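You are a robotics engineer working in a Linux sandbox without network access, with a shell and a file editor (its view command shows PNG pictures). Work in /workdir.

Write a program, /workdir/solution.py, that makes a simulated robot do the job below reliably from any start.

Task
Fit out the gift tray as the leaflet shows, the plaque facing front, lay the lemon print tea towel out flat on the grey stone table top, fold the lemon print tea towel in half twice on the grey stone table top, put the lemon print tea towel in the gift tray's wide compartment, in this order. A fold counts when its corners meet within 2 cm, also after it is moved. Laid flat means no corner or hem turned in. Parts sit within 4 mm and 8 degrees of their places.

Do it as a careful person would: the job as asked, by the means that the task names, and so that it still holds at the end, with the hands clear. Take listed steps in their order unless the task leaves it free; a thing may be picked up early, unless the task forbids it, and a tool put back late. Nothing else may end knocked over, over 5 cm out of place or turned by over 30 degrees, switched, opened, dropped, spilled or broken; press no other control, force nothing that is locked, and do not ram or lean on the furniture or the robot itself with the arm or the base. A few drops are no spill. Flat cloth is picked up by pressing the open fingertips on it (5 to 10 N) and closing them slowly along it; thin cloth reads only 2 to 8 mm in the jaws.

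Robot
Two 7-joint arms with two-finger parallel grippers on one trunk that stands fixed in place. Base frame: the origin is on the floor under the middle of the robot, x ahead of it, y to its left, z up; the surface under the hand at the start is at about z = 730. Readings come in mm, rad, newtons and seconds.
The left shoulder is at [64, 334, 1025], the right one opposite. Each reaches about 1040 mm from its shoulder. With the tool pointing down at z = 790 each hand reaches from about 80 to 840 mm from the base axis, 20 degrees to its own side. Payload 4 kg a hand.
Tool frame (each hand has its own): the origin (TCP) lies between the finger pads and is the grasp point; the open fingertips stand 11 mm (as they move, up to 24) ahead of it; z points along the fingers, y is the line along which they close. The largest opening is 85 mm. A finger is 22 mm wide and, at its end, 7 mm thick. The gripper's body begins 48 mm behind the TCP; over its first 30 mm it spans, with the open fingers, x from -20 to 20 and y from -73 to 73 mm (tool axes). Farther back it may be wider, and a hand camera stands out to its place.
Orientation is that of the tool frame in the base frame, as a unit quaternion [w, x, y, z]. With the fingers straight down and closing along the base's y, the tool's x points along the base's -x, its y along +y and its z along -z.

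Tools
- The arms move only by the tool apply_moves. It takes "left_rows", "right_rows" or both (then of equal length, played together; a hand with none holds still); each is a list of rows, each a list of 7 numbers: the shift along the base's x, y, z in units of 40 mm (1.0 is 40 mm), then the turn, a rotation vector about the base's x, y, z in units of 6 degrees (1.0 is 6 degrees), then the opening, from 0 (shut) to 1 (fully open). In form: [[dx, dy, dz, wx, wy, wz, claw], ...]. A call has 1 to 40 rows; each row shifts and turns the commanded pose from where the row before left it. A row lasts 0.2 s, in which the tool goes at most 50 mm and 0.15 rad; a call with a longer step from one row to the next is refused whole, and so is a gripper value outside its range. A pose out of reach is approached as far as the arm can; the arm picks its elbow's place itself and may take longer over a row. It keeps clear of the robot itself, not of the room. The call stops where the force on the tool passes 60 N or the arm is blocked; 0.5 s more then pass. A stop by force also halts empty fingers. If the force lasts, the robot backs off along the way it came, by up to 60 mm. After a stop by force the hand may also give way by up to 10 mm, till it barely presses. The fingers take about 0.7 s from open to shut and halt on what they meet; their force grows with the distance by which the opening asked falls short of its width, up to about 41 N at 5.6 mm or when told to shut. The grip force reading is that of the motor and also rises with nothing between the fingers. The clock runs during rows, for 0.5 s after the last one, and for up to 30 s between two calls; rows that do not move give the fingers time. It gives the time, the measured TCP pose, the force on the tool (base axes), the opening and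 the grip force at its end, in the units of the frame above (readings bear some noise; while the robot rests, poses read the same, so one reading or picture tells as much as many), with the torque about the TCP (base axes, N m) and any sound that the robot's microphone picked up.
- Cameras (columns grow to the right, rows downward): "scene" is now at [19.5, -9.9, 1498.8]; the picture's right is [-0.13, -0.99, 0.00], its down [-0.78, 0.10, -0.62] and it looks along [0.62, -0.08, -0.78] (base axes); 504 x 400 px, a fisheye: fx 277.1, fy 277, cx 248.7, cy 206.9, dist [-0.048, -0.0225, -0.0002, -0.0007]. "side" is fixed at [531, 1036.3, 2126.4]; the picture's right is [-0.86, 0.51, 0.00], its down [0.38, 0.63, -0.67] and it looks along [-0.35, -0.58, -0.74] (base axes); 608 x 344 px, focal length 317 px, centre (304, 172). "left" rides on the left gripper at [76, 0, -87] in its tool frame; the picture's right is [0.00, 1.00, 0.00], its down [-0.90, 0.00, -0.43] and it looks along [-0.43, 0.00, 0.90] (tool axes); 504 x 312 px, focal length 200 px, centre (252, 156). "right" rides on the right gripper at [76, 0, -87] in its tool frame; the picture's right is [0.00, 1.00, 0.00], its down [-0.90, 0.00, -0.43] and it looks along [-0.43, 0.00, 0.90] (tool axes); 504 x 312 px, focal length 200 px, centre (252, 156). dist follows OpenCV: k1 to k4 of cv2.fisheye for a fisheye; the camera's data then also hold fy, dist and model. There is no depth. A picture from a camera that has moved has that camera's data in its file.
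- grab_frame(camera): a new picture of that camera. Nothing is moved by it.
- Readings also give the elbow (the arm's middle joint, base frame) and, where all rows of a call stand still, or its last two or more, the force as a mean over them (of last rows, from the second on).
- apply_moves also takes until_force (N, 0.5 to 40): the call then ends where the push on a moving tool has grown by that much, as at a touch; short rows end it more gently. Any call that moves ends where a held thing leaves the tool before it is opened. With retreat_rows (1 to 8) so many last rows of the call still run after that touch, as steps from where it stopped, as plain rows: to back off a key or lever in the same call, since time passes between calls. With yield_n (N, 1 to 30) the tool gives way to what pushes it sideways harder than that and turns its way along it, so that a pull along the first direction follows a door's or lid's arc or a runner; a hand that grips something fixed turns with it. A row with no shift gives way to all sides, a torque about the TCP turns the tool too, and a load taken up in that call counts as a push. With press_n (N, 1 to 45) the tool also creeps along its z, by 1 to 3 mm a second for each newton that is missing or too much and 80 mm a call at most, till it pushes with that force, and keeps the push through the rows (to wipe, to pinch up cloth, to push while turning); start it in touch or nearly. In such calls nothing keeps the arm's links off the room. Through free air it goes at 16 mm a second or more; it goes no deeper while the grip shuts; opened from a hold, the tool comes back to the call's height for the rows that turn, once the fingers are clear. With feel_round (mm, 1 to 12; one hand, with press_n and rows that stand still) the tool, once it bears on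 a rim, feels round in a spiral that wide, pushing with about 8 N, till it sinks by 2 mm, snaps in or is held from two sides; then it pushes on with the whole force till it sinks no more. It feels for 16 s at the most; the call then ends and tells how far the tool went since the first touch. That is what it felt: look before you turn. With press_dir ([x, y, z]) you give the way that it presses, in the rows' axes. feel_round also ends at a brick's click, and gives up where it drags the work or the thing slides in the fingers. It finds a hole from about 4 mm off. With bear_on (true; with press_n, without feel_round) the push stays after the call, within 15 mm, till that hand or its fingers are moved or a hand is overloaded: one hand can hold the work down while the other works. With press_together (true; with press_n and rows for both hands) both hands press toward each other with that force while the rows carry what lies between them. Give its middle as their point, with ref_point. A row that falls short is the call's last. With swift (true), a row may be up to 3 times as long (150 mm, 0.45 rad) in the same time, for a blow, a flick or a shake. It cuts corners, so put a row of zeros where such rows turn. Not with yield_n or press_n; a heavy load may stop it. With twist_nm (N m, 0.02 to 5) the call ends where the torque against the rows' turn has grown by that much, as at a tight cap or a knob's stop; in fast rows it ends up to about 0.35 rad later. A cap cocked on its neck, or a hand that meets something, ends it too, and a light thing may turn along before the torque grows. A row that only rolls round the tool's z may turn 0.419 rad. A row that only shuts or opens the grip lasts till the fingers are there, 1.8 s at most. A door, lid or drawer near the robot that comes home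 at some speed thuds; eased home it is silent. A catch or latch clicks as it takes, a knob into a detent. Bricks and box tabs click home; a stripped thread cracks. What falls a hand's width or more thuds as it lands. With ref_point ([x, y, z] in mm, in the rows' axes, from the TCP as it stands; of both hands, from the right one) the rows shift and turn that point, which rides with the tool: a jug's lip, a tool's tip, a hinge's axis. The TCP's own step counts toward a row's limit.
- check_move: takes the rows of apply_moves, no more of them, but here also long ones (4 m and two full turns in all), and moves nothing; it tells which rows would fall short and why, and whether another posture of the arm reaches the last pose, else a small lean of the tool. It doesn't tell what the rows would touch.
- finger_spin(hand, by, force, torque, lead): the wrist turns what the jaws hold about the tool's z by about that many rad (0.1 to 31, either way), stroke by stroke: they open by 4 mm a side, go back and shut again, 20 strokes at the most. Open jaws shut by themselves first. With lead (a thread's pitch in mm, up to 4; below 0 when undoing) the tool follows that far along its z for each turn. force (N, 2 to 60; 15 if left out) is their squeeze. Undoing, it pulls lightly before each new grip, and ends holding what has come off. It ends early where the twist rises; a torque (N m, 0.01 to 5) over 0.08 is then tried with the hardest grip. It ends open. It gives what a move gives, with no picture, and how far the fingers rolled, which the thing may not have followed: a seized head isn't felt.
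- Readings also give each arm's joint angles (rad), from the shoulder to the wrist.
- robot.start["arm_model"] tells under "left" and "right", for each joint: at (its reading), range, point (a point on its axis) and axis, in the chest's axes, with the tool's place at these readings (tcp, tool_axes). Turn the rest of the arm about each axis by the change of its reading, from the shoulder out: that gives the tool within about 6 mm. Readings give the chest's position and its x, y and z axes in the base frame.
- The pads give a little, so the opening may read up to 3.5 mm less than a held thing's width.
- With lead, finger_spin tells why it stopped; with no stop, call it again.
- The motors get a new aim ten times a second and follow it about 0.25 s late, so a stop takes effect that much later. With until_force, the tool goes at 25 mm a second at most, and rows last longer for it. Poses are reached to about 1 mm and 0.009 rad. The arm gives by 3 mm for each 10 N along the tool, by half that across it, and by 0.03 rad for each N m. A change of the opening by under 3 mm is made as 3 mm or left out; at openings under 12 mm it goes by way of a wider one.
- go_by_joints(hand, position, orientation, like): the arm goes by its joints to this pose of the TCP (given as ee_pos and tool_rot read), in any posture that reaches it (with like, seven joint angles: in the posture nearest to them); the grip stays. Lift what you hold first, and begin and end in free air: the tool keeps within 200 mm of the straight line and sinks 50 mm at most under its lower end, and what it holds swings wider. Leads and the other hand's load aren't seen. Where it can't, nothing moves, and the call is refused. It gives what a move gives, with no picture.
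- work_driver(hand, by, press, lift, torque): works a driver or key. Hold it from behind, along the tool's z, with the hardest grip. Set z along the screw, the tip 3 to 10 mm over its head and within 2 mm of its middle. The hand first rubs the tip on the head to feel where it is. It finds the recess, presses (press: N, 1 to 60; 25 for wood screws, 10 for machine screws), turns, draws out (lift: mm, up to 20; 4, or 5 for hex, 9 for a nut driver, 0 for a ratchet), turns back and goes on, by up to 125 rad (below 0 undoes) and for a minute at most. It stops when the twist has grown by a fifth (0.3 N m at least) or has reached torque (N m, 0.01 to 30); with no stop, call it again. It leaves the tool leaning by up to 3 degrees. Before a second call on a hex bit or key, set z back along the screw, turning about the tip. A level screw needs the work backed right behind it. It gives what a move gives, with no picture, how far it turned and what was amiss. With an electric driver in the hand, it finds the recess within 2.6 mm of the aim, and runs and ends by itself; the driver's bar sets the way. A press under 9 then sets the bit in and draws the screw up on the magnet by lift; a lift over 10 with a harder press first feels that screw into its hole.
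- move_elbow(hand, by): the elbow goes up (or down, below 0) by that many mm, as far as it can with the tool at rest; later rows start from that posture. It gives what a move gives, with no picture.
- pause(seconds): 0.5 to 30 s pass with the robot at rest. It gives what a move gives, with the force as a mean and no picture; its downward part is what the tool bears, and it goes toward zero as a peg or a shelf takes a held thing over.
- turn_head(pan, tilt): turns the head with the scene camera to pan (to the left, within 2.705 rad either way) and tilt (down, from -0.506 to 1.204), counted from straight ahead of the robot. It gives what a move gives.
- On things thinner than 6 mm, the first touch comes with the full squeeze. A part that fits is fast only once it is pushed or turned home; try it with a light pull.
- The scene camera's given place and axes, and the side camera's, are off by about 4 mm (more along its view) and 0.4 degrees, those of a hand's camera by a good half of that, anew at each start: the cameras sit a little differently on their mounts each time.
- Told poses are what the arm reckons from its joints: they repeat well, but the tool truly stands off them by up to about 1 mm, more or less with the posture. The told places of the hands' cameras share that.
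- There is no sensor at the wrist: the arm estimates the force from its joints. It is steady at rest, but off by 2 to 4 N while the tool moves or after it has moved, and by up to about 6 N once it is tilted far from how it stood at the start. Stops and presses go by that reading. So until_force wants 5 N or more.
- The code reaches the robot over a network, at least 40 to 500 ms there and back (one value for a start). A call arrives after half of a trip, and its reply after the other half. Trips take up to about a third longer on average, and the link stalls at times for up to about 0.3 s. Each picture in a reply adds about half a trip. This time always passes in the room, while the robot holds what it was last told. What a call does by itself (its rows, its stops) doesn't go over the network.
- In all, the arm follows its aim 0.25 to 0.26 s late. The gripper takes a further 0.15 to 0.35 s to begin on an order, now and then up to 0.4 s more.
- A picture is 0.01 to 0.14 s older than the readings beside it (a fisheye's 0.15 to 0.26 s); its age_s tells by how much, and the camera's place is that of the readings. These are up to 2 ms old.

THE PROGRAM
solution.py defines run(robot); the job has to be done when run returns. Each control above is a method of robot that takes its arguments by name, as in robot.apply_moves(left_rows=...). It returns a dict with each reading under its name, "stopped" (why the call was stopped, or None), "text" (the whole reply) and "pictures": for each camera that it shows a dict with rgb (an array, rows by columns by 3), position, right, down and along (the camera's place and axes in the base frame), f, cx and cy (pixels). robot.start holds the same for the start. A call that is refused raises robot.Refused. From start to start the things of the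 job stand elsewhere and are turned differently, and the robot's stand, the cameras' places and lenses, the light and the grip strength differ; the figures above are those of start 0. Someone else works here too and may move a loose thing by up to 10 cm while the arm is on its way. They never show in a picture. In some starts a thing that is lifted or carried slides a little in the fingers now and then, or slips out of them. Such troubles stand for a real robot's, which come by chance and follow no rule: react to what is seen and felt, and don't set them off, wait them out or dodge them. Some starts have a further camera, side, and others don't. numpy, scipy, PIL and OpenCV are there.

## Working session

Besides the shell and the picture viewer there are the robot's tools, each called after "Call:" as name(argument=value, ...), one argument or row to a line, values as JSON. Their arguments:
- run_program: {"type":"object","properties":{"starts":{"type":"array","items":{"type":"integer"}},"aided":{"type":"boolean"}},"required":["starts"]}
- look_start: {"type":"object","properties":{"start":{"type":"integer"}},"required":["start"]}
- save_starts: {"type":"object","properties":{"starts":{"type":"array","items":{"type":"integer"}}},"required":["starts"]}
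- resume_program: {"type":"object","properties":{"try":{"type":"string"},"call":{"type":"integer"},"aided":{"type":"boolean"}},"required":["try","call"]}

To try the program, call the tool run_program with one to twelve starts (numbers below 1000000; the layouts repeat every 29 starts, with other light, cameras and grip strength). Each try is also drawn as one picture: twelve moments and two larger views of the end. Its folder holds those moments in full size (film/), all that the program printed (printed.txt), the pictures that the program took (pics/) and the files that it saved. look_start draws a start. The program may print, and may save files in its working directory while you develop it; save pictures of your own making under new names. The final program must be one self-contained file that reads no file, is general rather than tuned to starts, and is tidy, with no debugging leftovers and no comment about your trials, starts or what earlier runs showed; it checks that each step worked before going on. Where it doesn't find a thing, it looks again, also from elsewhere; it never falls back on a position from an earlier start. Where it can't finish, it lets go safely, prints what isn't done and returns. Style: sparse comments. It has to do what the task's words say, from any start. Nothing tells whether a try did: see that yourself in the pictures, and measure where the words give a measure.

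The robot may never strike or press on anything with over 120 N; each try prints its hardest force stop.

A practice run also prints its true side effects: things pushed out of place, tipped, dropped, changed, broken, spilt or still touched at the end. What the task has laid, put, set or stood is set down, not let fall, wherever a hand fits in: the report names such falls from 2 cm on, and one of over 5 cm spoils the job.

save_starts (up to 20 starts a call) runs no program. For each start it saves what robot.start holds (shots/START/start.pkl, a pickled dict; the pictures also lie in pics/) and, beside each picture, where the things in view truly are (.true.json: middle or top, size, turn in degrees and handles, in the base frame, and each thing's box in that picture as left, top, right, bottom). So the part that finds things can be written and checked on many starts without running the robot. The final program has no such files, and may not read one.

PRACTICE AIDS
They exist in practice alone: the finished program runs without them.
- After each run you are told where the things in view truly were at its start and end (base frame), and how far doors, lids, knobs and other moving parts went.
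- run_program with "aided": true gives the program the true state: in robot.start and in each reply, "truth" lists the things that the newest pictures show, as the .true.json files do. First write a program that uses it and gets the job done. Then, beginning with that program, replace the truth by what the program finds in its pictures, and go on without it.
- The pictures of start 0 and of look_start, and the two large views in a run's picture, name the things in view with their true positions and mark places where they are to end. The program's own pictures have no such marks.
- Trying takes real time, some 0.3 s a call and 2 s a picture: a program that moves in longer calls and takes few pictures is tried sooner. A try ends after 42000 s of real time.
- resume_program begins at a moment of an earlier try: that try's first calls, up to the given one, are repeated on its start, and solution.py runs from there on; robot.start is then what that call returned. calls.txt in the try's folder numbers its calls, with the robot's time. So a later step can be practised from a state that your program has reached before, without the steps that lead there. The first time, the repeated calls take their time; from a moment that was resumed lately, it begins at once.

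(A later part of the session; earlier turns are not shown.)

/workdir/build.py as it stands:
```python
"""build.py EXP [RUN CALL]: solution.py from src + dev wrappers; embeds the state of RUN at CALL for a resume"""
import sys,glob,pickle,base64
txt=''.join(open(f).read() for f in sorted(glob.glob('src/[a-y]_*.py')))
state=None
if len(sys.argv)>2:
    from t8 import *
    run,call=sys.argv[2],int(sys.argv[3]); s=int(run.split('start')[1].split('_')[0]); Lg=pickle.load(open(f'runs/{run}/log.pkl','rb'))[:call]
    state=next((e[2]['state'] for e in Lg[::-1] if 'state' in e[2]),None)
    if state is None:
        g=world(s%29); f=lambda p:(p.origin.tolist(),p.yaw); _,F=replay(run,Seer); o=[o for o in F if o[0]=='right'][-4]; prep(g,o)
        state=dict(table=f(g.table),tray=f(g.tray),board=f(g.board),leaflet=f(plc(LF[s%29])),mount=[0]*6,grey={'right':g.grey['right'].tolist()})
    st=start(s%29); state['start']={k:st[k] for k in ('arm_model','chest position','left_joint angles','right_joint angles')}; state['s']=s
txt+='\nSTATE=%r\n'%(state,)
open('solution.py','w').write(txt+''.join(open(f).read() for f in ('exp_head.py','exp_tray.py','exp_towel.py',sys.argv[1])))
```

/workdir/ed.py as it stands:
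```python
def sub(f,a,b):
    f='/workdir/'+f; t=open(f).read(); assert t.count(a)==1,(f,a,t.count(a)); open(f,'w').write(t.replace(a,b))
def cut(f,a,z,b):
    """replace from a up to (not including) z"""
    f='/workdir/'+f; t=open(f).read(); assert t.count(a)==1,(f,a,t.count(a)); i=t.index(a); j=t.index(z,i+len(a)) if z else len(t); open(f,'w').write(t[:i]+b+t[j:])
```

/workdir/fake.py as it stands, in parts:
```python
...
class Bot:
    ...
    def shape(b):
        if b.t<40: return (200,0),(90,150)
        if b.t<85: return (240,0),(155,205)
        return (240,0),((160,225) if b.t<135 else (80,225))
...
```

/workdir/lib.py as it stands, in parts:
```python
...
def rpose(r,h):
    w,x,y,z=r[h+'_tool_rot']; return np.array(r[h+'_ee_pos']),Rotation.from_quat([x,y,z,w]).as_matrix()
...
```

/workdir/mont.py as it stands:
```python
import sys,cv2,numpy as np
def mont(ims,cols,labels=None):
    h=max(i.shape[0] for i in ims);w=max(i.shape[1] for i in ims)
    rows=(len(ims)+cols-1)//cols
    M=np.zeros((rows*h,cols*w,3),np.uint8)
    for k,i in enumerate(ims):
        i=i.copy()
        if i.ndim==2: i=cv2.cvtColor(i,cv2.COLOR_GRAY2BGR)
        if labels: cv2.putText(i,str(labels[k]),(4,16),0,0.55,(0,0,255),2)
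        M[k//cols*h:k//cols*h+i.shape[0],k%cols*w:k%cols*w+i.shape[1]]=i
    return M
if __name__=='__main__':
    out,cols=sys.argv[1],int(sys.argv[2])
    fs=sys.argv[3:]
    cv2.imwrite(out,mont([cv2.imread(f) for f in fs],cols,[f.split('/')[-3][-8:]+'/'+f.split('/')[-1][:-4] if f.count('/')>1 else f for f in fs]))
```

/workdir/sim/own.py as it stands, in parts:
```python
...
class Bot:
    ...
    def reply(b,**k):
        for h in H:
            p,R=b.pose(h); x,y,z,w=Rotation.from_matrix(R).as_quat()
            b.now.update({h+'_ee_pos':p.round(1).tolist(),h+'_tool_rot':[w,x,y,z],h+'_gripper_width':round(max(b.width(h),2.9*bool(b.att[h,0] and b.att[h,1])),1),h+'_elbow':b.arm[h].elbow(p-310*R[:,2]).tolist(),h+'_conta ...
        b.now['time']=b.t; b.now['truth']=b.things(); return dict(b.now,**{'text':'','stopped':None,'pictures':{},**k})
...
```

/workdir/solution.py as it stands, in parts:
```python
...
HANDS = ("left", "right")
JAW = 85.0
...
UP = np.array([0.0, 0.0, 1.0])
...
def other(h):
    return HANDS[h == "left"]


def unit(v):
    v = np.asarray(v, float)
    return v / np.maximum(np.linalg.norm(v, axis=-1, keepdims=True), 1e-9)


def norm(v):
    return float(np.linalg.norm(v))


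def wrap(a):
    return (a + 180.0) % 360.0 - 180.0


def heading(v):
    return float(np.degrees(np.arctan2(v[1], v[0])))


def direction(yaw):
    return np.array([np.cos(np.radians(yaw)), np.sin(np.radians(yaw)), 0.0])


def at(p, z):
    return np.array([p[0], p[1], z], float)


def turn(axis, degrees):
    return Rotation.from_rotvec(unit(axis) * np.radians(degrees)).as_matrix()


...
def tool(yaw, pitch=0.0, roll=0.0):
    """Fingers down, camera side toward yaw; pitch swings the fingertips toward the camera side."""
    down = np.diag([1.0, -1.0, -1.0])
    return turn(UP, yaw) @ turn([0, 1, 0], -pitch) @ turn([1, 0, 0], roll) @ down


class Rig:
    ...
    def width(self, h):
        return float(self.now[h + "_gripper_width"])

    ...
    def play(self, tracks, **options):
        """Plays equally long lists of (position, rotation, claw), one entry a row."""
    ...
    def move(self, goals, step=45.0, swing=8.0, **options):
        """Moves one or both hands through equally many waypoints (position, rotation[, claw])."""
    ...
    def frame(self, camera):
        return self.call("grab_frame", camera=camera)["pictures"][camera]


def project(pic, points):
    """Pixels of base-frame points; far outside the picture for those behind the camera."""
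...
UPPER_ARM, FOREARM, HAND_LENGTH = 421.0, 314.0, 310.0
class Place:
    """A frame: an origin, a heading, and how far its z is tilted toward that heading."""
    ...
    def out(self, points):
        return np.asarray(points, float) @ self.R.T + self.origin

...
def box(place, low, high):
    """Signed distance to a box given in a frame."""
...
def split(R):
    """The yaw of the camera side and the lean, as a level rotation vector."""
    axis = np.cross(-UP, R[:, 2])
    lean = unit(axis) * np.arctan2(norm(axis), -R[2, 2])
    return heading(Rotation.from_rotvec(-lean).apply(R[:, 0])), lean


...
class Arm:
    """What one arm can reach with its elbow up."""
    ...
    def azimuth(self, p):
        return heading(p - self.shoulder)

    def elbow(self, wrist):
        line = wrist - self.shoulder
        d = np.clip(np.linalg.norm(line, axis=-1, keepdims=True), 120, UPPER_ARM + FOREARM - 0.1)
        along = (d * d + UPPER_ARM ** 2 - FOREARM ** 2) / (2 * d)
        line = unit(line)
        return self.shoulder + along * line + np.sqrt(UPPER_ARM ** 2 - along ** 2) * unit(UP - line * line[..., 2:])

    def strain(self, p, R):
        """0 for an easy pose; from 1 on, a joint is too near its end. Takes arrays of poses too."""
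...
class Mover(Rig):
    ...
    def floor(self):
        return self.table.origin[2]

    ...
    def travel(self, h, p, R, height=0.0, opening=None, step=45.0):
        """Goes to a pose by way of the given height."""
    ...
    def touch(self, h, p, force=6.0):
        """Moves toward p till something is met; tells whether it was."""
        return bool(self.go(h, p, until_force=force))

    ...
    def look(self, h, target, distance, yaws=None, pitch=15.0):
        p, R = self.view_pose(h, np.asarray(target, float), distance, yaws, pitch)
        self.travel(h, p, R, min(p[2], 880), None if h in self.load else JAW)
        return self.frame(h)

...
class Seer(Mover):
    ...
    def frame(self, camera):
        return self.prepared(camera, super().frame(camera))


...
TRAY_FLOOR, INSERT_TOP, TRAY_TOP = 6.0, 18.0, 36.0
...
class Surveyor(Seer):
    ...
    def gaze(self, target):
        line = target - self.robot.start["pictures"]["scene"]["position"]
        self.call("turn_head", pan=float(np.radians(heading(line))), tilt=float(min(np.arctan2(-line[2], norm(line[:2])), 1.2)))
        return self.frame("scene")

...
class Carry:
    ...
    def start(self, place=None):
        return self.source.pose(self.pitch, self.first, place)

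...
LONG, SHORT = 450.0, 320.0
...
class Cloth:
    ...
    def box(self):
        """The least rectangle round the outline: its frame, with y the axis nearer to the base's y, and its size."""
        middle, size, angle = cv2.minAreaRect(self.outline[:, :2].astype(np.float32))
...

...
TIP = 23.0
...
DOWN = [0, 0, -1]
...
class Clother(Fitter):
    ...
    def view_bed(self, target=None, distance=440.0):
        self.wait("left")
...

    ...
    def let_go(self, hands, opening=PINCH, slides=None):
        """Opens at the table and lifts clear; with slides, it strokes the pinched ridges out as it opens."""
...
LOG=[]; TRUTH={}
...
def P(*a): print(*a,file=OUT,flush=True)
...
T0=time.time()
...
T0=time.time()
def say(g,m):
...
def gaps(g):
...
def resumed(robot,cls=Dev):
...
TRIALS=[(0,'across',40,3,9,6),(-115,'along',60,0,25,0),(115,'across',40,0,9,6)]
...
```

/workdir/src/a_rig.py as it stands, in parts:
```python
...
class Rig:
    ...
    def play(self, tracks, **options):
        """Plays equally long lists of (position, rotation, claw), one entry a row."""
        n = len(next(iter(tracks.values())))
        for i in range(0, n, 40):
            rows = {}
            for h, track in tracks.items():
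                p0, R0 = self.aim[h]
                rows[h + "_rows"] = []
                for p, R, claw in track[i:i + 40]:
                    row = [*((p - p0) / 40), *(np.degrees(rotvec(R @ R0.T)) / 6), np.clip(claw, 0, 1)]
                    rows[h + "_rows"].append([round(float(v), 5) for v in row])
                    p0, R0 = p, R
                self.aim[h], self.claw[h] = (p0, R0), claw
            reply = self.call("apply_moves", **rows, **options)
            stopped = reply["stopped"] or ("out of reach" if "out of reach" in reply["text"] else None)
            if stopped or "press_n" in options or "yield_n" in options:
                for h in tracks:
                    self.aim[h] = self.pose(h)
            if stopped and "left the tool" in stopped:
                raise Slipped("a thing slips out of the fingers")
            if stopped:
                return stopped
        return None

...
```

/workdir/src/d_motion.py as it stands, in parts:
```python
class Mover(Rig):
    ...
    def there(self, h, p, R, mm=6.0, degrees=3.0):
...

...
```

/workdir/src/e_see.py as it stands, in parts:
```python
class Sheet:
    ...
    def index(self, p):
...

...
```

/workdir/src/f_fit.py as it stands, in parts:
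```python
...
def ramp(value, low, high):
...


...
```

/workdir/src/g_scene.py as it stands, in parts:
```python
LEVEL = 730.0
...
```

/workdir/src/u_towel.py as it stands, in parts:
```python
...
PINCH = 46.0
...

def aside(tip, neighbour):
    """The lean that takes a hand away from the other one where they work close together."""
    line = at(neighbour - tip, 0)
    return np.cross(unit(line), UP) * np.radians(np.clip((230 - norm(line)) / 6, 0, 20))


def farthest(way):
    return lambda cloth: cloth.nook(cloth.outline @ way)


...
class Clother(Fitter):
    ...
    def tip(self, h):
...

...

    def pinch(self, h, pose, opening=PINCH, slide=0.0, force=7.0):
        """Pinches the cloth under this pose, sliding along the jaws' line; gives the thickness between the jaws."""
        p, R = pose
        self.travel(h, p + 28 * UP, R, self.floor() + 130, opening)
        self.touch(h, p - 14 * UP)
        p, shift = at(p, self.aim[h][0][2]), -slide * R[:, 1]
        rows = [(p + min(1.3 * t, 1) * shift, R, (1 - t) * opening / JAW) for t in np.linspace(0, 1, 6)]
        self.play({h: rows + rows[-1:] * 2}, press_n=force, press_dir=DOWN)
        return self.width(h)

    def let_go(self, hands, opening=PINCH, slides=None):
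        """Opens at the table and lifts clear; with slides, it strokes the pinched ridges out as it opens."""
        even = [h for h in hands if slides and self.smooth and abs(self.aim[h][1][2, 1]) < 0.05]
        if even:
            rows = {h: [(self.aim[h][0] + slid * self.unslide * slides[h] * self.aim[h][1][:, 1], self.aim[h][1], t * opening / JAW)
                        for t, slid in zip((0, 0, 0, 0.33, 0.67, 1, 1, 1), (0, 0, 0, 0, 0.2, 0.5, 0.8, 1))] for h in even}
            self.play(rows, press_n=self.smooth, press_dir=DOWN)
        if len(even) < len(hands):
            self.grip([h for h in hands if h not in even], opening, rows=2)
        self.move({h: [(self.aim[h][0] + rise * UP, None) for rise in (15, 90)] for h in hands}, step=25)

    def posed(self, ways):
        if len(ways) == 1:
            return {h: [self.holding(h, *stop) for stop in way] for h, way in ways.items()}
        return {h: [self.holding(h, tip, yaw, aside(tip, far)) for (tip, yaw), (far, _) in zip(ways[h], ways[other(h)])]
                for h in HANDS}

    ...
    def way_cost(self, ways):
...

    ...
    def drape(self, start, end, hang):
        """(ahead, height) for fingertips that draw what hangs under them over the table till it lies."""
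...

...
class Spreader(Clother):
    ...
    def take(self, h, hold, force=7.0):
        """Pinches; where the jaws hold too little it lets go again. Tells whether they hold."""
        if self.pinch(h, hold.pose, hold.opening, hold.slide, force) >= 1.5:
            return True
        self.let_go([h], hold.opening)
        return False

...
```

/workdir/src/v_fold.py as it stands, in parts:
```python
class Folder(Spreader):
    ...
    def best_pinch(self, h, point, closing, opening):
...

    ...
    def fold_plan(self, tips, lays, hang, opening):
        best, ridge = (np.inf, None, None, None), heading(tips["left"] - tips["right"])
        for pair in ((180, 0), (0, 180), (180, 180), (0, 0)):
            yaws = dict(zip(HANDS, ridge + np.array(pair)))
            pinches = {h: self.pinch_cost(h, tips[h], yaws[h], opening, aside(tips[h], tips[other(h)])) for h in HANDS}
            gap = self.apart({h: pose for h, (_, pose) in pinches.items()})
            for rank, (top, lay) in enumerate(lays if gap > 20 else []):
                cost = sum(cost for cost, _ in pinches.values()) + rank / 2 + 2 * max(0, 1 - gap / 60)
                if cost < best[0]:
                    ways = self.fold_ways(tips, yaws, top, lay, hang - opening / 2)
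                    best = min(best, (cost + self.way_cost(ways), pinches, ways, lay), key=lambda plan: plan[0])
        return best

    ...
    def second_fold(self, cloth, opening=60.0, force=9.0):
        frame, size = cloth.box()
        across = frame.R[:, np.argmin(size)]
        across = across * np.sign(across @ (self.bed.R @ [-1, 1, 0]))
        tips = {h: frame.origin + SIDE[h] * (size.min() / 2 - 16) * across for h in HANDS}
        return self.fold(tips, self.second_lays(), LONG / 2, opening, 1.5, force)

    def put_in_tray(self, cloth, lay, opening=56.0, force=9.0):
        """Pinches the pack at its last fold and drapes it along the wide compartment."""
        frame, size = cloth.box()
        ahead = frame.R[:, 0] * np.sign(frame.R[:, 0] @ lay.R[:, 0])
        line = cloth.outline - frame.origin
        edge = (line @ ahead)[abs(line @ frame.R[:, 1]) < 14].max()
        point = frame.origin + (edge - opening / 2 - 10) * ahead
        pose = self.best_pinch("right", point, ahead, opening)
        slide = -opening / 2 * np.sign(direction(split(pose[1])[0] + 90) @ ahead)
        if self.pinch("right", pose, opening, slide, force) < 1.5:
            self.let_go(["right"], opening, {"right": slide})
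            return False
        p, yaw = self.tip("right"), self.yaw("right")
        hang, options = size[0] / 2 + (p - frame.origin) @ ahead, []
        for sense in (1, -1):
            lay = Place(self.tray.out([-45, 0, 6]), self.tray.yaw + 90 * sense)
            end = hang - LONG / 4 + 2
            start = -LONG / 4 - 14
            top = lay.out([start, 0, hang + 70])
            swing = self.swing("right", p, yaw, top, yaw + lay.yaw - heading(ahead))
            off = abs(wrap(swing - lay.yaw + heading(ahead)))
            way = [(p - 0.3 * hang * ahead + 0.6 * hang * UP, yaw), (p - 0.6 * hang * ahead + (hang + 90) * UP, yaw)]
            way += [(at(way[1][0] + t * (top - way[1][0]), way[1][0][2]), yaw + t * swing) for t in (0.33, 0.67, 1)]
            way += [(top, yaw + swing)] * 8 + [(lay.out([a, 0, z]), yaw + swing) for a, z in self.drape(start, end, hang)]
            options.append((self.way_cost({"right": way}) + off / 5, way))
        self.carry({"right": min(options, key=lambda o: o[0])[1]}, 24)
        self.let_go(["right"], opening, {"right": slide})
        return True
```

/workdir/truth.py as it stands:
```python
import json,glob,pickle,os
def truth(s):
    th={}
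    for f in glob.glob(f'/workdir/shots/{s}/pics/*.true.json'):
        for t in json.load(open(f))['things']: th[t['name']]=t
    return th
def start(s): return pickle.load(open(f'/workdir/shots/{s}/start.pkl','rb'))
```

View /workdir/v/a.png

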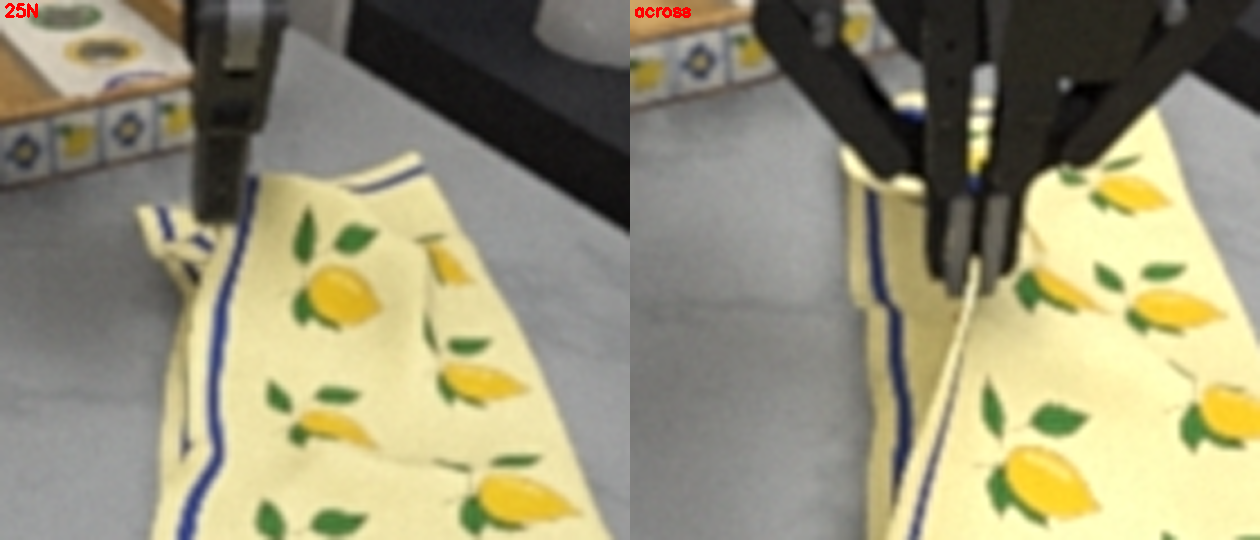

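```bash
cd /workdir && cat > x3.py <<'EOF'
def pinch2(g,h,pose,opening,slide,force,n):
    p,R=pose
    g.travel(h,p+28*UP,R,g.floor()+130,opening); g.touch(h,p-14*UP)
    p,shift=at(p,g.aim[h][0][2]),-slide*R[:,1]
    rows=[(p+min(1.15*t,1)*shift,R,(1-t)*opening/JAW) for t in np.linspace(0,1,n+1)]
    t=g.now['time']; g.play({h:rows[:1]*2+rows+rows[-1:]*2},press_n=force,press_dir=DOWN)
    return g.width(h),g.now[h+'_grasp_force'],round(g.now['time']-t,1)
def trial(g,edge,out,kind,opening,roll,force,outside,n):
    h='right'; az=g.arm[h].azimuth(edge)
    if kind=='across':
        yaw=min(heading(out)+np.array([90,-90]),key=lambda y:abs(wrap(y-az+30))); R=turn(np.cross(UP,out),roll)@tool(yaw)
        point=edge+(outside-opening/2)*out; slide=opening/2*np.sign(R[:,1]@out)*(outside>0)
    else:
        R=tool(heading(out),roll); point=edge+outside*out; slide=0
    w=pinch2(g,h,(at(point,730)-TIP*R[:,2],R),opening,slide,force,n); p=g.aim[h][0]; ims=[g.frame('right')['rgb']]
    g.move({h:[(p+45*UP-12*out,None),(p+105*UP-50*out,None)]},step=14); w2=g.width(h); pic=g.frame('left'); ims.append(g.frame('right')['rgb'])
    P('trial',kind,opening,roll,force,outside,n,'->',w,w2,g.now[h+'_grasp_force'])
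    u,v=project(pic,at(edge-30*out,780)).astype(int); ims.append(cv2.resize(cv2.getRectSubPix(pic['rgb'],(170,156),(int(u),int(v))),None,fx=2,fy=2,interpolation=cv2.INTER_CUBIC))
    cv2.imwrite('trial_%02d.png'%len(LOG),np.hstack(ims)[...,::-1])
    g.move({h:[(p+45*UP-12*out,None),(p+2*UP,None)]},step=16); g.let_go([h],opening,{h:0})
@guarded
def run(robot):
    g=resumed(robot); cloth=g.view_bed(); frame,size=cloth.box(); out=frame.R[:,0]; along=frame.R[:,1]
    mid=frame.origin+size[0]/2*out
    g.look('left',mid+20*UP,330,[heading(-along)-d for d in (25,15,0)],62)
    for d,*v in TRIALS:
        line=cloth.outline-frame.origin; e=(line@out)[abs(line@along-d)<12].max()
        try: trial(g,frame.origin+d*along+e*out,out,*v)
        except Slipped: P('slipped',v); g.let_go(['right'],40)
    P('real %.0f'%(time.time()-T0))
EOF
cat > tr.sh <<'EOF'
# tr.sh "[trials]"
python3 build.py x3.py 012_start10 133 && echo "TRIALS=$1" >> solution.py
EOF
cat > tv.py <<'EOF'
import glob,cv2,sys,numpy as np
d=sorted(glob.glob('runs/*'))[-1] if len(sys.argv)<2 else glob.glob('runs/'+sys.argv[1]+'*')[0]
print(d); print(open(d+'/out.txt').read())
im=np.vstack([cv2.imread(f) for f in sorted(glob.glob(d+'/trial_*.png'))]); cv2.imwrite('v/a.png',cv2.resize(im,None,fx=.85,fy=.85,interpolation=cv2.INTER_AREA))
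EOF
sh tr.sh "[(0,'along',60,0,9,-20,12),(-110,'along',60,0,25,-25,12),(70,'along',80,0,16,-25,14)]"
```

```text
(no output)
```

Call:
resume_program(
  try="012_start10",
  call=133,
  aided=true,
)

```text
start 10: the program ran to its end; ended at 622 s after 34 calls; force stops 0; side effects: none; picture: runs/017_start10/film.png
truly, at the start (base frame, mm): wooden gift tray middle [459.0, -477.0, 748.0], turned 179.0 degrees; tray divider middle [400.0, 211.0, 761.0], turned -83.0 degrees; blue gift cup middle [390.0, 269.0, 764.0], turned -74.0 degrees; yellow gift cup middle [362.0, 402.0, 749.0], turned 7.0 degrees; green gift cup middle [303.0, 304.0, 764.0], turned -88.0 degrees; citrus candle middle [429.0, 359.0, 764.0], turned 63.0 degrees; gift plaque middle [510.0, 314.0, 768.0], turned -83.0 degrees; lemon print tea towel middle [386.0, 33.0, 749.0], its own corners [[471.0, 43.0, 731.0], [355.0, 152.0, 731.0], [351.0, -97.0, 731.0], [495.0, 32.0, 732.0]], 29% lying open; grey stone table top top [596.0, -42.0, 730.0], turned 92.0 degrees; gift tray's wide compartment top [505.0, -478.0, 736.0], turned 179.0 degrees; cup board middle [392.0, 270.0, 740.0], turned -83.0 degrees; gift tray leaflet middle [878.0, -308.0, 863.0], turned -91.0 degrees
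truly, at the end (base frame, mm): wooden gift tray middle [459.0, -477.0, 748.0], turned 179.0 degrees; tray divider middle [400.0, 211.0, 761.0], turned -83.0 degrees; blue gift cup middle [390.0, 269.0, 764.0], turned -74.0 degrees; yellow gift cup middle [362.0, 402.0, 749.0], turned 7.0 degrees; green gift cup middle [303.0, 304.0, 764.0], turned -88.0 degrees; citrus candle middle [429.0, 359.0, 764.0], turned 63.0 degrees; gift plaque middle [510.0, 314.0, 768.0], turned -83.0 degrees; lemon print tea towel middle [415.0, -66.0, 737.0], its own corners [[386.0, -265.0, 731.0], [550.0, 2.0, 734.0], [566.0, 4.0, 736.0], [388.0, -264.0, 732.0]], 41% lying open; grey stone table top top [596.0, -42.0, 730.0], turned 92.0 degrees; gift tray's wide compartment top [505.0, -478.0, 736.0], turned 179.0 degrees; cup board middle [392.0, 270.0, 740.0], turned -83.0 degrees
```

```bash
cd /workdir && python3 tv.py
```

```text
runs/017_start10
S1r a=0.51 n=2 c=6 t=442 r=12 [[175, -253, 1], [382, 145, 2], [391, 135, 2], [179, -252, 2]] 0.51 85.0 85.3
trial along 60 0 9 -20 12 -> (5.0, 3.2, 9.6) 4.7 3.0
  ! 24 ['stopped in row 6 (right hand): the held thing left the tool; the commanded pose is now the measured one']
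slipped ['along', 60, 0, 25, -25, 12]
  ! 31 ['stopped in row 6 (right hand): the held thing left the tool; the commanded pose is now the measured one']
slipped ['along', 80, 0, 16, -25, 14]
real 808
```

View /workdir/v/a.png

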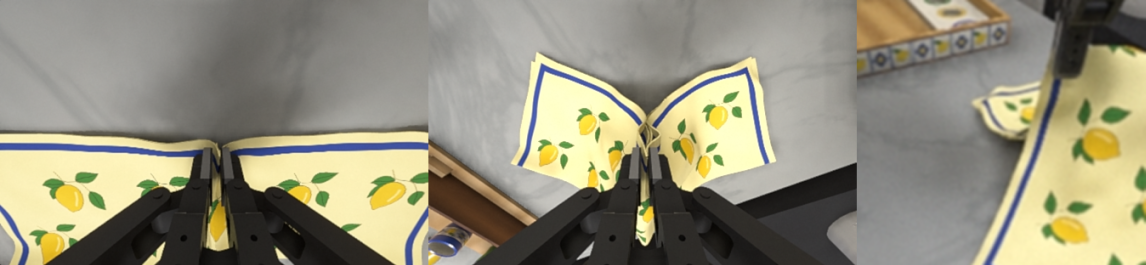

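```bash
cd /workdir && cat > cl.py <<'EOF'
import pickle,sys,glob
d=glob.glob('runs/'+sys.argv[1]+'*')[0]; a,b=int(sys.argv[2]),int(sys.argv[3]); H=sys.argv[4:] or ['right']
L=pickle.load(open(d+'/log.pkl','rb'))
for i,(n,A,r,t) in enumerate(L[a-1:b],a):
    if n!='grab_frame': print(i,n[:5],[k[:6] for k in A],len(A.get('right_rows',A.get('left_rows',[]))),r['time'],'r%.0f'%t,*[(r[h+'_ee_pos'],r[h+'_gripper_width'],r[h+'_grasp_force'],r[h+'_contact_force']) for h in H],(r['stopped'] or '')[8:60])
EOF
python3 cl.py 017 10 34; python3 -c "
import glob,cv2
from mont import mont
fs=sorted(glob.glob('runs/017_start10/pics/*_right.png'))[-2:]
cv2.imwrite('v/a.png',mont([cv2.imread(f) for f in fs],2,[f[-14:] for f in fs]))"
```

```text
10 apply ['right_'] 11 453.6 r3 ([472.3, -101.7, 781.6], 60.1, 0.1, [0.7, -0.7, 0.2]) 
11 apply ['right_', 'until_'] 1 456.1 r5 ([471.7, -102.1, 752.7], 60.5, 0.9, [-0.9, 0.3, 1.4]) in row 1 (right hand): the force on the tool changed
12 apply ['right_', 'press_', 'press_'] 17 465.7 r38 ([473.3, -101.3, 757.6], 5.0, 3.2, [0.9, 0.4, 9.3]) 
14 apply ['right_'] 10 469.2 r13 ([425.6, -80.2, 857.8], 4.7, 3.0, [1.5, -0.1, -3.0]) 
17 apply ['right_'] 8 473.0 r12 ([471.6, -101.4, 760.9], 4.7, 3.1, [-2.5, -1.4, 13.7]) 
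18 apply ['right_', 'press_', 'press_'] 8 476.4 r14 ([471.0, -102.6, 756.8], 60.1, 0.4, [0.2, -0.9, 2.2]) 
19 apply ['right_'] 4 478.1 r7 ([471.0, -102.2, 846.4], 60.1, 0.1, [0.5, 0.1, -1.7]) 
20 apply ['right_'] 6 480.2 r2 ([418.0, -198.1, 780.2], 60.1, 0.1, [0.5, -0.1, -0.4]) 
21 apply ['right_', 'until_'] 1 482.6 r6 ([418.8, -197.4, 752.3], 60.1, 0.6, [0.6, -1.3, 2.0]) in row 1 (right hand): the force on the tool changed
22 apply ['right_', 'press_', 'press_'] 17 540.1 r206 ([420.9, -197.8, 716.8], 87.8, 0.0, [1.1, 0.3, 24.9]) 
24 apply ['right_'] 10 542.7 r11 ([401.5, -191.3, 760.1], 33.1, 2.2, [1.3, -0.3, -1.3]) in row 6 (right hand): the held thing left the tool;
25 apply ['right_'] 2 544.6 r7 ([401.3, -191.0, 760.4], 40.0, 0.1, [-0.1, -0.1, -0.3]) 
26 apply ['right_'] 4 546.2 r3 ([400.9, -191.0, 850.1], 40.0, 0.1, [1.2, 0.4, -1.2]) 
27 apply ['right_'] 8 548.7 r3 ([497.6, -36.0, 781.0], 79.9, 0.0, [0.4, -0.8, 0.3]) 
28 apply ['right_', 'until_'] 1 551.3 r6 ([497.9, -36.0, 751.1], 80.3, 0.6, [0.7, 0.1, 2.7]) in row 1 (right hand): the force on the tool changed
29 apply ['right_', 'press_', 'press_'] 19 614.9 r412 ([499.9, -36.1, 725.9], 87.1, 0.0, [0.0, -2.9, 15.7]) 
31 apply ['right_'] 10 617.6 r13 ([479.1, -28.8, 774.2], 2.9, 7.4, [-0.4, -0.7, 0.5]) in row 6 (right hand): the held thing left the tool;
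32 apply ['right_'] 2 619.9 r9 ([479.0, -28.7, 773.8], 40.3, 0.0, [-0.1, -0.4, 0.3]) 
33 apply ['right_'] 4 621.6 r6 ([479.1, -28.8, 864.5], 40.3, 0.0, [1.4, -0.2, -1.7]) 
```

View /workdir/v/a.png

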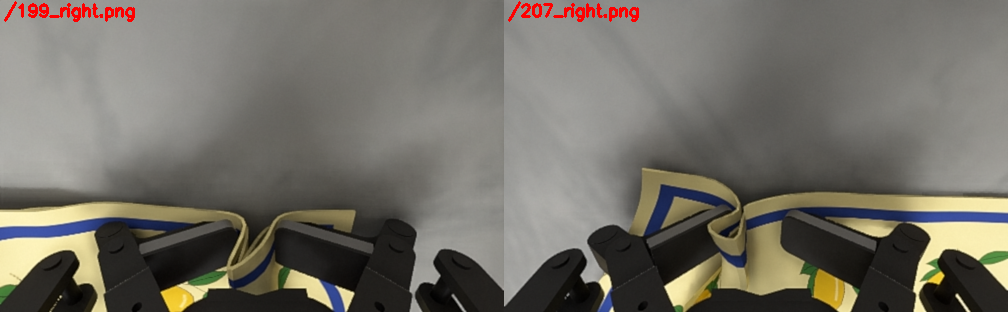

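```bash
cd /workdir && python3 - <<'EOF'
import pickle,glob
for d in sorted(glob.glob('runs/012_*')):
    L=pickle.load(open(d+'/log.pkl','rb')); out=[]
    for h in ('left','right'):
        seq=None
        for n,A,r,t in L:
            if n!='apply_moves' or h+'_rows' not in A: continue
            shut=A[h+'_rows'][-1][6]==0
            if shut:
                seq=(seq or [])+[(r[h+'_gripper_width'],round(r[h+'_grasp_force']),'left the tool' in (r['stopped'] or '') and h+' hand' in r['stopped'])]
            elif seq:
                out.append('%s%s/%d>%s/%d%s'%(h[0],*seq[0][:2],*seq[-1][:2],'!'+str([s[2] for s in seq].index(True)) if any(s[2] for s in seq) else '')); seq=None
    print(d[9:],' '.join(out))
EOF
```

```text
start0 
start1 l3.1/8>3.1/9 l3.1/15>2.7/14 l3.1/40>2.3/40 l3.5/6>2.0/40 l2.7/40>2.0/40 l2.3/10>2.3/11 r2.3/40>2.3/40 r1.6/37>1.6/37 r2.3/10>2.3/10 r2.0/40>2.0/40 r2.3/39>2.3/40 r3.1/5>3.1/4 r2.7/11>2.7/10
start10 l6.5/13>3.2/20 l2.9/6>2.5/6 l7.2/3>2.5/21 l2.9/21>2.9/20 l2.5/18>2.5/18 l3.2/21>3.6/21 r5.8/4>2.5/21 r2.9/9>0.0/17 r6.8/4>2.5/21 r2.9/7>2.9/7 r3.6/6>3.6/5 r2.5/8>2.9/9 r6.8/3>2.9/20 r3.2/3>3.2/2 r7.6/8>8.3/9
start11 
start12 
start17 
start19 
start22 
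start27 l3.2/3>2.4/21 l3.6/21>3.2/21 r1.6/5>0.0/0!1 r8.0/20>2.8/8 r3.2/2>0.0/17!1 r0.0/16>0.0/16 r2.8/4>3.6/5 r2.8/19>2.4/20 r3.2/8>2.8/8 r2.4/21>0.0/15!2
start3 
start4 
start7 
```

```bash
cd /workdir && python3 - <<'EOF'
from ed import *
f='src/u_towel.py'
cut(f,'def aside(tip','def farthest','''def aside(h, tip, neighbour):
    """The lean that takes a hand away from the other one where they work close together."""
    line = at(neighbour - tip, 0)
    return np.cross(unit(line), UP) * np.radians(max(180 - norm(line), 0) / (6 if h == "left" else 30))


''')
cut(f,'    def pinch(self','    def let_go','''    def pinch(self, h, pose, opening=PINCH, slide=0.0, force=7.0):
        """Pinches the cloth under this pose, sliding along the jaws' line; gives the thickness between the jaws."""
        p, R = pose
        self.travel(h, p + 28 * UP, R, self.floor() + 130, opening)
        self.touch(h, p - 14 * UP)
        p, shift = at(p, self.aim[h][0][2]), -slide * R[:, 1]
        rows = [(p + min(1.15 * t, 1) * shift, R, (1 - t) * opening / JAW) for t in np.linspace(0, 1, int(opening / 5) + 1)]
        self.play({h: rows[:1] * 2 + rows + rows[-1:] * 2}, press_n=force, press_dir=DOWN)
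        return self.width(h)

''')
f='src/v_fold.py'
sub(f,'aside(tips[h], tips[other(h)])','aside(h, tips[h], tips[other(h)])')
sub('src/u_towel.py','aside(tip, far))','aside(h, tip, far))')
sub(f,'(size.min() / 2 - 16)','(size.min() / 2 - 21)')
cut(f,'    def put_in_tray','        return True','''    def put_in_tray(self, cloth, lay, opening=50.0, force=8.0, inset=10):
        """Pinches the pack at its last fold and drapes it along the wide compartment."""
        frame, size = cloth.box()
        ahead = frame.R[:, 0] * np.sign(frame.R[:, 0] @ lay.R[:, 0])
        line = cloth.outline - frame.origin
        edge = (line @ ahead)[abs(line @ frame.R[:, 1]) < 14].max()
        point = frame.origin + (edge - opening / 2 - inset) * ahead
        pose = self.best_pinch("right", point, ahead, opening)
        slide = -opening / 2 * np.sign(direction(split(pose[1])[0] + 90) @ ahead)
        if self.pinch("right", pose, opening, slide, force) < 1.5:
            self.let_go(["right"], opening, {"right": slide})
            return False
        p, yaw = self.tip("right"), self.yaw("right")
        hang, options = size[0] / 2 + (p - frame.origin) @ ahead, []
        for sense in (1, -1):
            lay = Place(self.tray.out([-46, 0, TRAY_FLOOR]), self.tray.yaw + 90 * sense)
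            end = hang - LONG / 4
            top = lay.out([-150, 0, hang + 70])
            swing = self.swing("right", p, yaw, top, yaw + lay.yaw - heading(ahead))
            off = abs(wrap(swing - lay.yaw + heading(ahead)))
            way = [(p - 0.3 * hang * ahead + 0.6 * hang * UP, yaw), (p - 0.6 * hang * ahead + (hang + 110) * UP, yaw)]
            way += [(at(way[1][0] + t * (top - way[1][0]), way[1][0][2]), yaw + t * swing) for t in (0.33, 0.67, 0.95, 1)]
            path = [(-150, hang + 35), (-128, hang + 15)] + self.drape(-122, end, hang)[1:]
            way += [(top, yaw + swing)] * 8 + [(lay.out([a, 0, z]), yaw + swing) for a, z in path]
            options.append((self.way_cost({"right": way}) + off / 5, way))
        self.carry({"right": min(options, key=lambda o: o[0])[1]}, 24)
        self.let_go(["right"], opening, {"right": slide})
''')
EOF
cat ed.py; tail -8 src/v_fold.py
cat > x4.py <<'EOF'
class X(Dev):
    def carry(s,ways,*a,**k):
        w=next(iter(ways.values())); n=max(i for i in range(1,len(w)) if norm(w[i][0]-w[i-1][0])<.01)
        s.gaze(np.mean([x[n][0] for x in ways.values()],0)-100*UP)
        super().carry({h:x[:n-2] for h,x in ways.items()},*a,**k); s.frame('scene'); s.frame('right'); say(s,'HANG')
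        r=super().carry({h:x[n:] for h,x in ways.items()},*a,**k); s.frame('scene'); s.frame('right'); say(s,'LAID'); return r
@guarded
def run(robot):
    g=resumed(robot,X); cloth=g.view_bed()
    lay=g.second_fold(cloth,60,8)
    cloth=g.view_bed(lay.out([-90,0,0]),300); P('FOLD2',cloth.box()[1].round(),gaps(g))
    g.put_in_tray(cloth,lay)
    g.look('right',g.tray.out([-46,0,0]),300); say(g,'END'); P('TRAY',gaps(g))
EOF
python3 build.py x4.py 012_start10 133 && python3 -m pyflakes solution.py 2>/dev/null | head
```

```text
def sub(f,a,b):
    f='/workdir/'+f; t=open(f).read(); assert t.count(a)==1,(f,a,t.count(a)); open(f,'w').write(t.replace(a,b))
def cut(f,a,z,b):
    """replace from a up to (not including) z"""
    f='/workdir/'+f; t=open(f).read(); assert t.count(a)==1,(f,a,t.count(a)); i=t.index(a); j=t.index(z,i+len(a)) if z else len(t); open(f,'w').write(t[:i]+b+t[j:])
            way = [(p - 0.3 * hang * ahead + 0.6 * hang * UP, yaw), (p - 0.6 * hang * ahead + (hang + 110) * UP, yaw)]
            way += [(at(way[1][0] + t * (top - way[1][0]), way[1][0][2]), yaw + t * swing) for t in (0.33, 0.67, 0.95, 1)]
            path = [(-150, hang + 35), (-128, hang + 15)] + self.drape(-122, end, hang)[1:]
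            way += [(top, yaw + swing)] * 8 + [(lay.out([a, 0, z]), yaw + swing) for a, z in path]
            options.append((self.way_cost({"right": way}) + off / 5, way))
        self.carry({"right": min(options, key=lambda o: o[0])[1]}, 24)
        self.let_go(["right"], opening, {"right": slide})
        return True
```

Call:
resume_program(
  try="012_start10",
  call=133,
  aided=true,
)

```text
start 10: the program ran to its end; ended at 485 s after 17 calls; force stops 0; side effects: gt towel is still touched; picture: runs/018_start10/film.png
truly, at the start (base frame, mm): wooden gift tray middle [459.0, -477.0, 748.0], turned 179.0 degrees; tray divider middle [400.0, 211.0, 761.0], turned -83.0 degrees; blue gift cup middle [390.0, 269.0, 764.0], turned -74.0 degrees; yellow gift cup middle [362.0, 402.0, 749.0], turned 7.0 degrees; green gift cup middle [303.0, 304.0, 764.0], turned -88.0 degrees; citrus candle middle [429.0, 359.0, 764.0], turned 63.0 degrees; gift plaque middle [510.0, 314.0, 768.0], turned -83.0 degrees; lemon print tea towel middle [386.0, 33.0, 749.0], its own corners [[471.0, 43.0, 731.0], [355.0, 152.0, 731.0], [351.0, -97.0, 731.0], [495.0, 32.0, 732.0]], 29% lying open; grey stone table top top [596.0, -42.0, 730.0], turned 92.0 degrees; gift tray's wide compartment top [505.0, -478.0, 736.0], turned 179.0 degrees; cup board middle [392.0, 270.0, 740.0], turned -83.0 degrees; gift tray leaflet middle [878.0, -308.0, 863.0], turned -91.0 degrees
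truly, at the end (base frame, mm): wooden gift tray middle [459.0, -477.0, 748.0], turned 179.0 degrees; tray divider middle [400.0, 211.0, 761.0], turned -83.0 degrees; blue gift cup middle [390.0, 269.0, 764.0], turned -74.0 degrees; yellow gift cup middle [362.0, 402.0, 749.0], turned 7.0 degrees; green gift cup middle [303.0, 304.0, 764.0], turned -88.0 degrees; citrus candle middle [429.0, 359.0, 764.0], turned 63.0 degrees; gift plaque middle [510.0, 314.0, 768.0], turned -83.0 degrees; lemon print tea towel middle [584.0, 7.0, 879.0], its own corners [[598.0, -42.0, 769.0], [626.0, -48.0, 772.0], [637.0, -69.0, 776.0], [595.0, -42.0, 772.0]], 6% lying open; grey stone table top top [596.0, -42.0, 730.0], turned 92.0 degrees; gift tray's wide compartment top [505.0, -478.0, 736.0], turned 179.0 degrees; cup board middle [392.0, 270.0, 740.0], turned -83.0 degrees; gift tray leaflet middle [878.0, -308.0, 863.0], turned -91.0 degrees
```

```bash
cd /workdir && cat runs/018*/out.txt; cat > pv.py <<'EOF'
"""pv.py RUN cols scale sel : pictures of a run"""
import sys,glob,cv2
from mont import mont
d=glob.glob('runs/'+sys.argv[1]+('*' if '_' not in sys.argv[1] else ''))[0]; fs=sorted(glob.glob(d+'/pics/*.png'),key=lambda f:int(f.split('/')[-1].split('_')[0]))
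sc=float(sys.argv[3]); fs=eval('fs['+sys.argv[4]+']') if ':' in sys.argv[4] else [fs[i] for i in eval('['+sys.argv[4]+']')]
ims=[]
for f in fs:
    im=cv2.imread(f); h,w=im.shape[:2]
    if 'scene' in f: im=cv2.resize(im[h//2-78:h//2+78,w//2-126:w//2+126],None,fx=2,fy=2,interpolation=cv2.INTER_CUBIC)
    ims.append(cv2.resize(im,(int(504*sc),int(312*sc)),interpolation=cv2.INTER_AREA))
cv2.imwrite('v/a.png',mont(ims,int(sys.argv[2]),[f.split('/')[-1][:-4] for f in fs]))
EOF
python3 pv.py 018 3 0.9=- 2>/dev/null; python3 pv.py 018 3 0.9 -12:
```

```text
S1r a=0.51 n=2 c=6 t=442 r=18 [[175, -253, 1], [382, 145, 2], [391, 135, 2], [179, -252, 2]] 0.51 85.0 85.3
   pinch right 4.3 lean 2 z 735 c=9
   pinch left 5.8 lean 10 z 735 c=13
  ! 16 ['left hand out of reach, approached as far as the arm can: row 20 (row 20: joint 7 at its end (1 is at the shoulder); short by 4.0 ']
   carry failed the arms do not get through with the towel: out of reach
   carried [4.7, 4.0] span 123 
ms()},*a,**k); s.frame('scene'); s.frame('right'); say(s,'HANG')
    ~~~~~~~~~~~~~^^^^^^^^^^^^^^^^^^^^^^^^^^^^^^^^^^^^^^^^^^^^
  File "solution.py", line 2119, in carry
    try: r=super().carry(ways,*a,**k); return r
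           ~~~~~~~~~~~~~^^^^^^^^^^^^^
  File "solution.py", line 1707, in carry
    raise Trouble("the arms do not get through with the towel: " + stopped)
<run_path>.Trouble: the arms do not get through with the towel: out of reach
```

View /workdir/v/a.png

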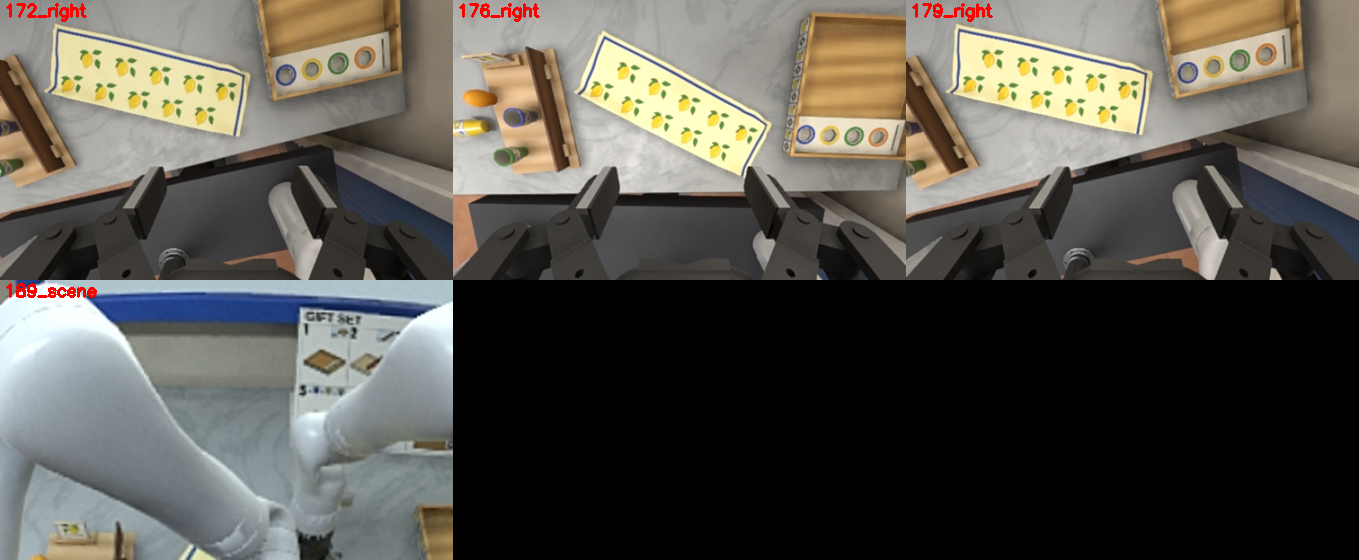

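```bash
cd /workdir && python3 - <<'EOF'
from lib import *
import solution as S
L=pickle.load(open('runs/018_start10/log.pkl','rb'))
st=start(10); arm={h:Arm(h,st) for h in HANDS}
print(st['arm_model']['left']['range'],st['arm_model']['right']['range'])
for i in (8,12,15):
    r=L[i][2]
    for h in HANDS:
        p,R=rpose(r,h); print(i,h,p,'yaw %.0f az %.0f'%(split(R)[0],arm[h].azimuth(p)),np.degrees(split(R)[1]).round(),'strain %.2f'%arm[h].strain(p,R),r[h+'_joint angles'],r[h+'_elbow'],arm[h].elbow(p-HAND_LENGTH*R[:,2]).round())
print([l for l in L[15][2]['text'].split('\n') if 'reach' in l])
EOF
cat t14.py | head -40; sed -n 1,25p t8.py
```

```text
[[-3.05433, 3.05433], [-2.19911, 2.19911], [-3.05433, 3.05433], [0.03491, 2.53073], [-3.05433, 3.05433], [-2.04204, 2.04204], [-3.05433, 3.05433]] [[-3.05433, 3.05433], [-2.19911, 2.19911], [-3.05433, 3.05433], [0.03491, 2.53073], [-3.05433, 3.05433], [-2.04204, 2.04204], [-3.05433, 3.05433]]
8 left [ 489.6  264.4 1053.1] yaw -9 az -9 [-0. -0.  0.] strain 0.00 [0.162, 0.304, 0.023, 1.47, -0.01, 1.365, 0.012] [185.0, 315.1, 1426.1] [ 185.  311. 1426.]
8 right [ 473.2 -100.5  757.7] yaw -27 az 29 [ 1.  1. -0.] strain 0.00 [0.637, 0.785, 0.23, 1.752, -0.311, 0.656, -0.686] [303.9, -157.0, 1321.1] [ 321. -190. 1324.]
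12 left [359.6 -46.2 757.2] yaw 154 az -51 [-5. -9.  0.] strain 0.24 [0.829, 0.744, -0.176, 1.906, 0.56, 0.393, 2.145] [256.1, 124.1, 1335.0] [ 223.  101. 1338.]
12 right [ 473.1 -100.4  758.2] yaw -27 az 29 [ 1.  1. -0.] strain 0.00 [0.637, 0.785, 0.23, 1.752, -0.309, 0.656, -0.686] [303.0, -156.8, 1321.0] [ 321. -190. 1324.]
15 left [557.5  65.9 998.7] yaw 111 az -28 [-10.  -4.   0.] strain 0.00 [-0.08, 1.302, -2.039, 1.262, 1.447, 1.908, 3.063] [461.7, 377.0, 1141.9] [ 260.  241. 1385.]
15 right [ 606.8  -52.4 1001.9] yaw -69 az 27 [ 2.  1. -0.] strain 0.00 [0.623, 0.808, 0.468, 0.82, -0.365, 1.578, -1.496] [311.8, -155.9, 1313.0] [ 330. -199. 1320.]
['left hand out of reach, approached as far as the arm can: row 20 (row 20: joint 7 at its end (1 is at the shoulder); short by 4.0 mm and 0.017 rad)']
from t8 import *
for s in range(29):
    g=world(s,Folder)
    for p in PARTS: g.note(p,g.seat(p))
    goal=g.table.inner([g.table.into(g.board.origin)[0],495,0],-90); st=g.board
    ways=[[(stop.out(HOLDER-TIP*R[:,2]),stop.R@R) for stop in (st,goal)] for R in (tool(side,pitch) for pitch in (0,-15,15,-30,30) for side in (0,180))]
    c=[max(0.5,*(g.arm['left'].strain(*p) for p in w)) for w in ways]; g.set_board(goal); g.choose_bed()
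    try: p,R=g.view_pose('right',g.table.out([190,495,0]),400,g.table.yaw+85+np.array([0,-15,15,-30,30,-45,45,-60,60]),12); v=round(np.degrees(np.arccos(-R[2,2])))
    except Trouble: v=None
    print(s,np.argmin(c),round(min(c),1),g.table.into(g.bed.origin)[:2].round().astype(int).tolist(),int(g.run_out),'y',int(g.bed.origin[1]),v,end=' | ')
from lib import *
import time
LF=pickle.load(open('leaflets.pkl','rb'))
def world(s,cls=Fitter):
    g=cls(Still(start(s))); T=truth(s); g.set_table(tbl(s)); g.set_tray(plc(T['wooden gift tray'])); g.set_board(plc(T['cup board']))
    g.solids['leaflet']=[easel(plc(LF[s]) if s in LF else g.table.inner([600,-290,0],-90),(-215,-104,-50),(215,96,270),26)]
    for p in PARTS:
        o=T[NAMES[p.name]]; g.note(p,Place(o['centre'],o['yaw']-(90 if p is PLAQUE else 0),p.lying if o['tilt']>10 else 0))
    return g
if __name__=='__main__':
  for s in range(29):
    g=world(s); txt=[]; t0=time.time()
    for p in PARTS:
        t=''
        for k in range(4):
            try: c,f=g.plan(p)
            except Trouble: t+='NONE'; break
            t+='%s%.1f@%d%s%s>'%('L' if c.hand=='left' else '',c.cost,PITCHES[c.pitch],'W' if c.across==60 else '','ly' if c.target.place.tilt>1 else ''); g.note(p,c.target.place)
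            if f: break
        g.note(p,g.seat(p)); txt.append(t[:-1] if t.count('>')>1 or c.cost>1 or 'NONE' in t else '.')
    print(s,' '.join(txt))
```

```bash
cd /workdir && python3 - <<'EOF'
from ed import *
f='src/u_towel.py'
cut(f,'def aside(h','def farthest','''def aside(h, tip, neighbour):
    """The lean that takes a hand away from the other one where they work close together."""
    line = at(neighbour - tip, 0)
    lean = np.interp(tip[2] - LEVEL, (20, 150), (14, 20) if h == "left" else (3, 12))
    return np.cross(unit(line), UP) * np.radians(lean * ramp(-norm(line), -230, -120))


''')
sub('src/a_rig.py','''            stopped = reply["stopped"] or ("out of reach" if "out of reach" in reply["text"] else None)
            if stopped or "press_n" in options or "yield_n" in options:
''','''            stopped, short = reply["stopped"], "out of reach" in reply["text"]
            if short and not all(self.there(h, *self.aim[h], 10, 5) for h in tracks):
                stopped = stopped or "out of reach"
            if stopped or short or "press_n" in options:
''')
EOF
grep -n "yield_n" src/*; python3 build.py x4.py 012_start10 133
```

```text
(no output)
```

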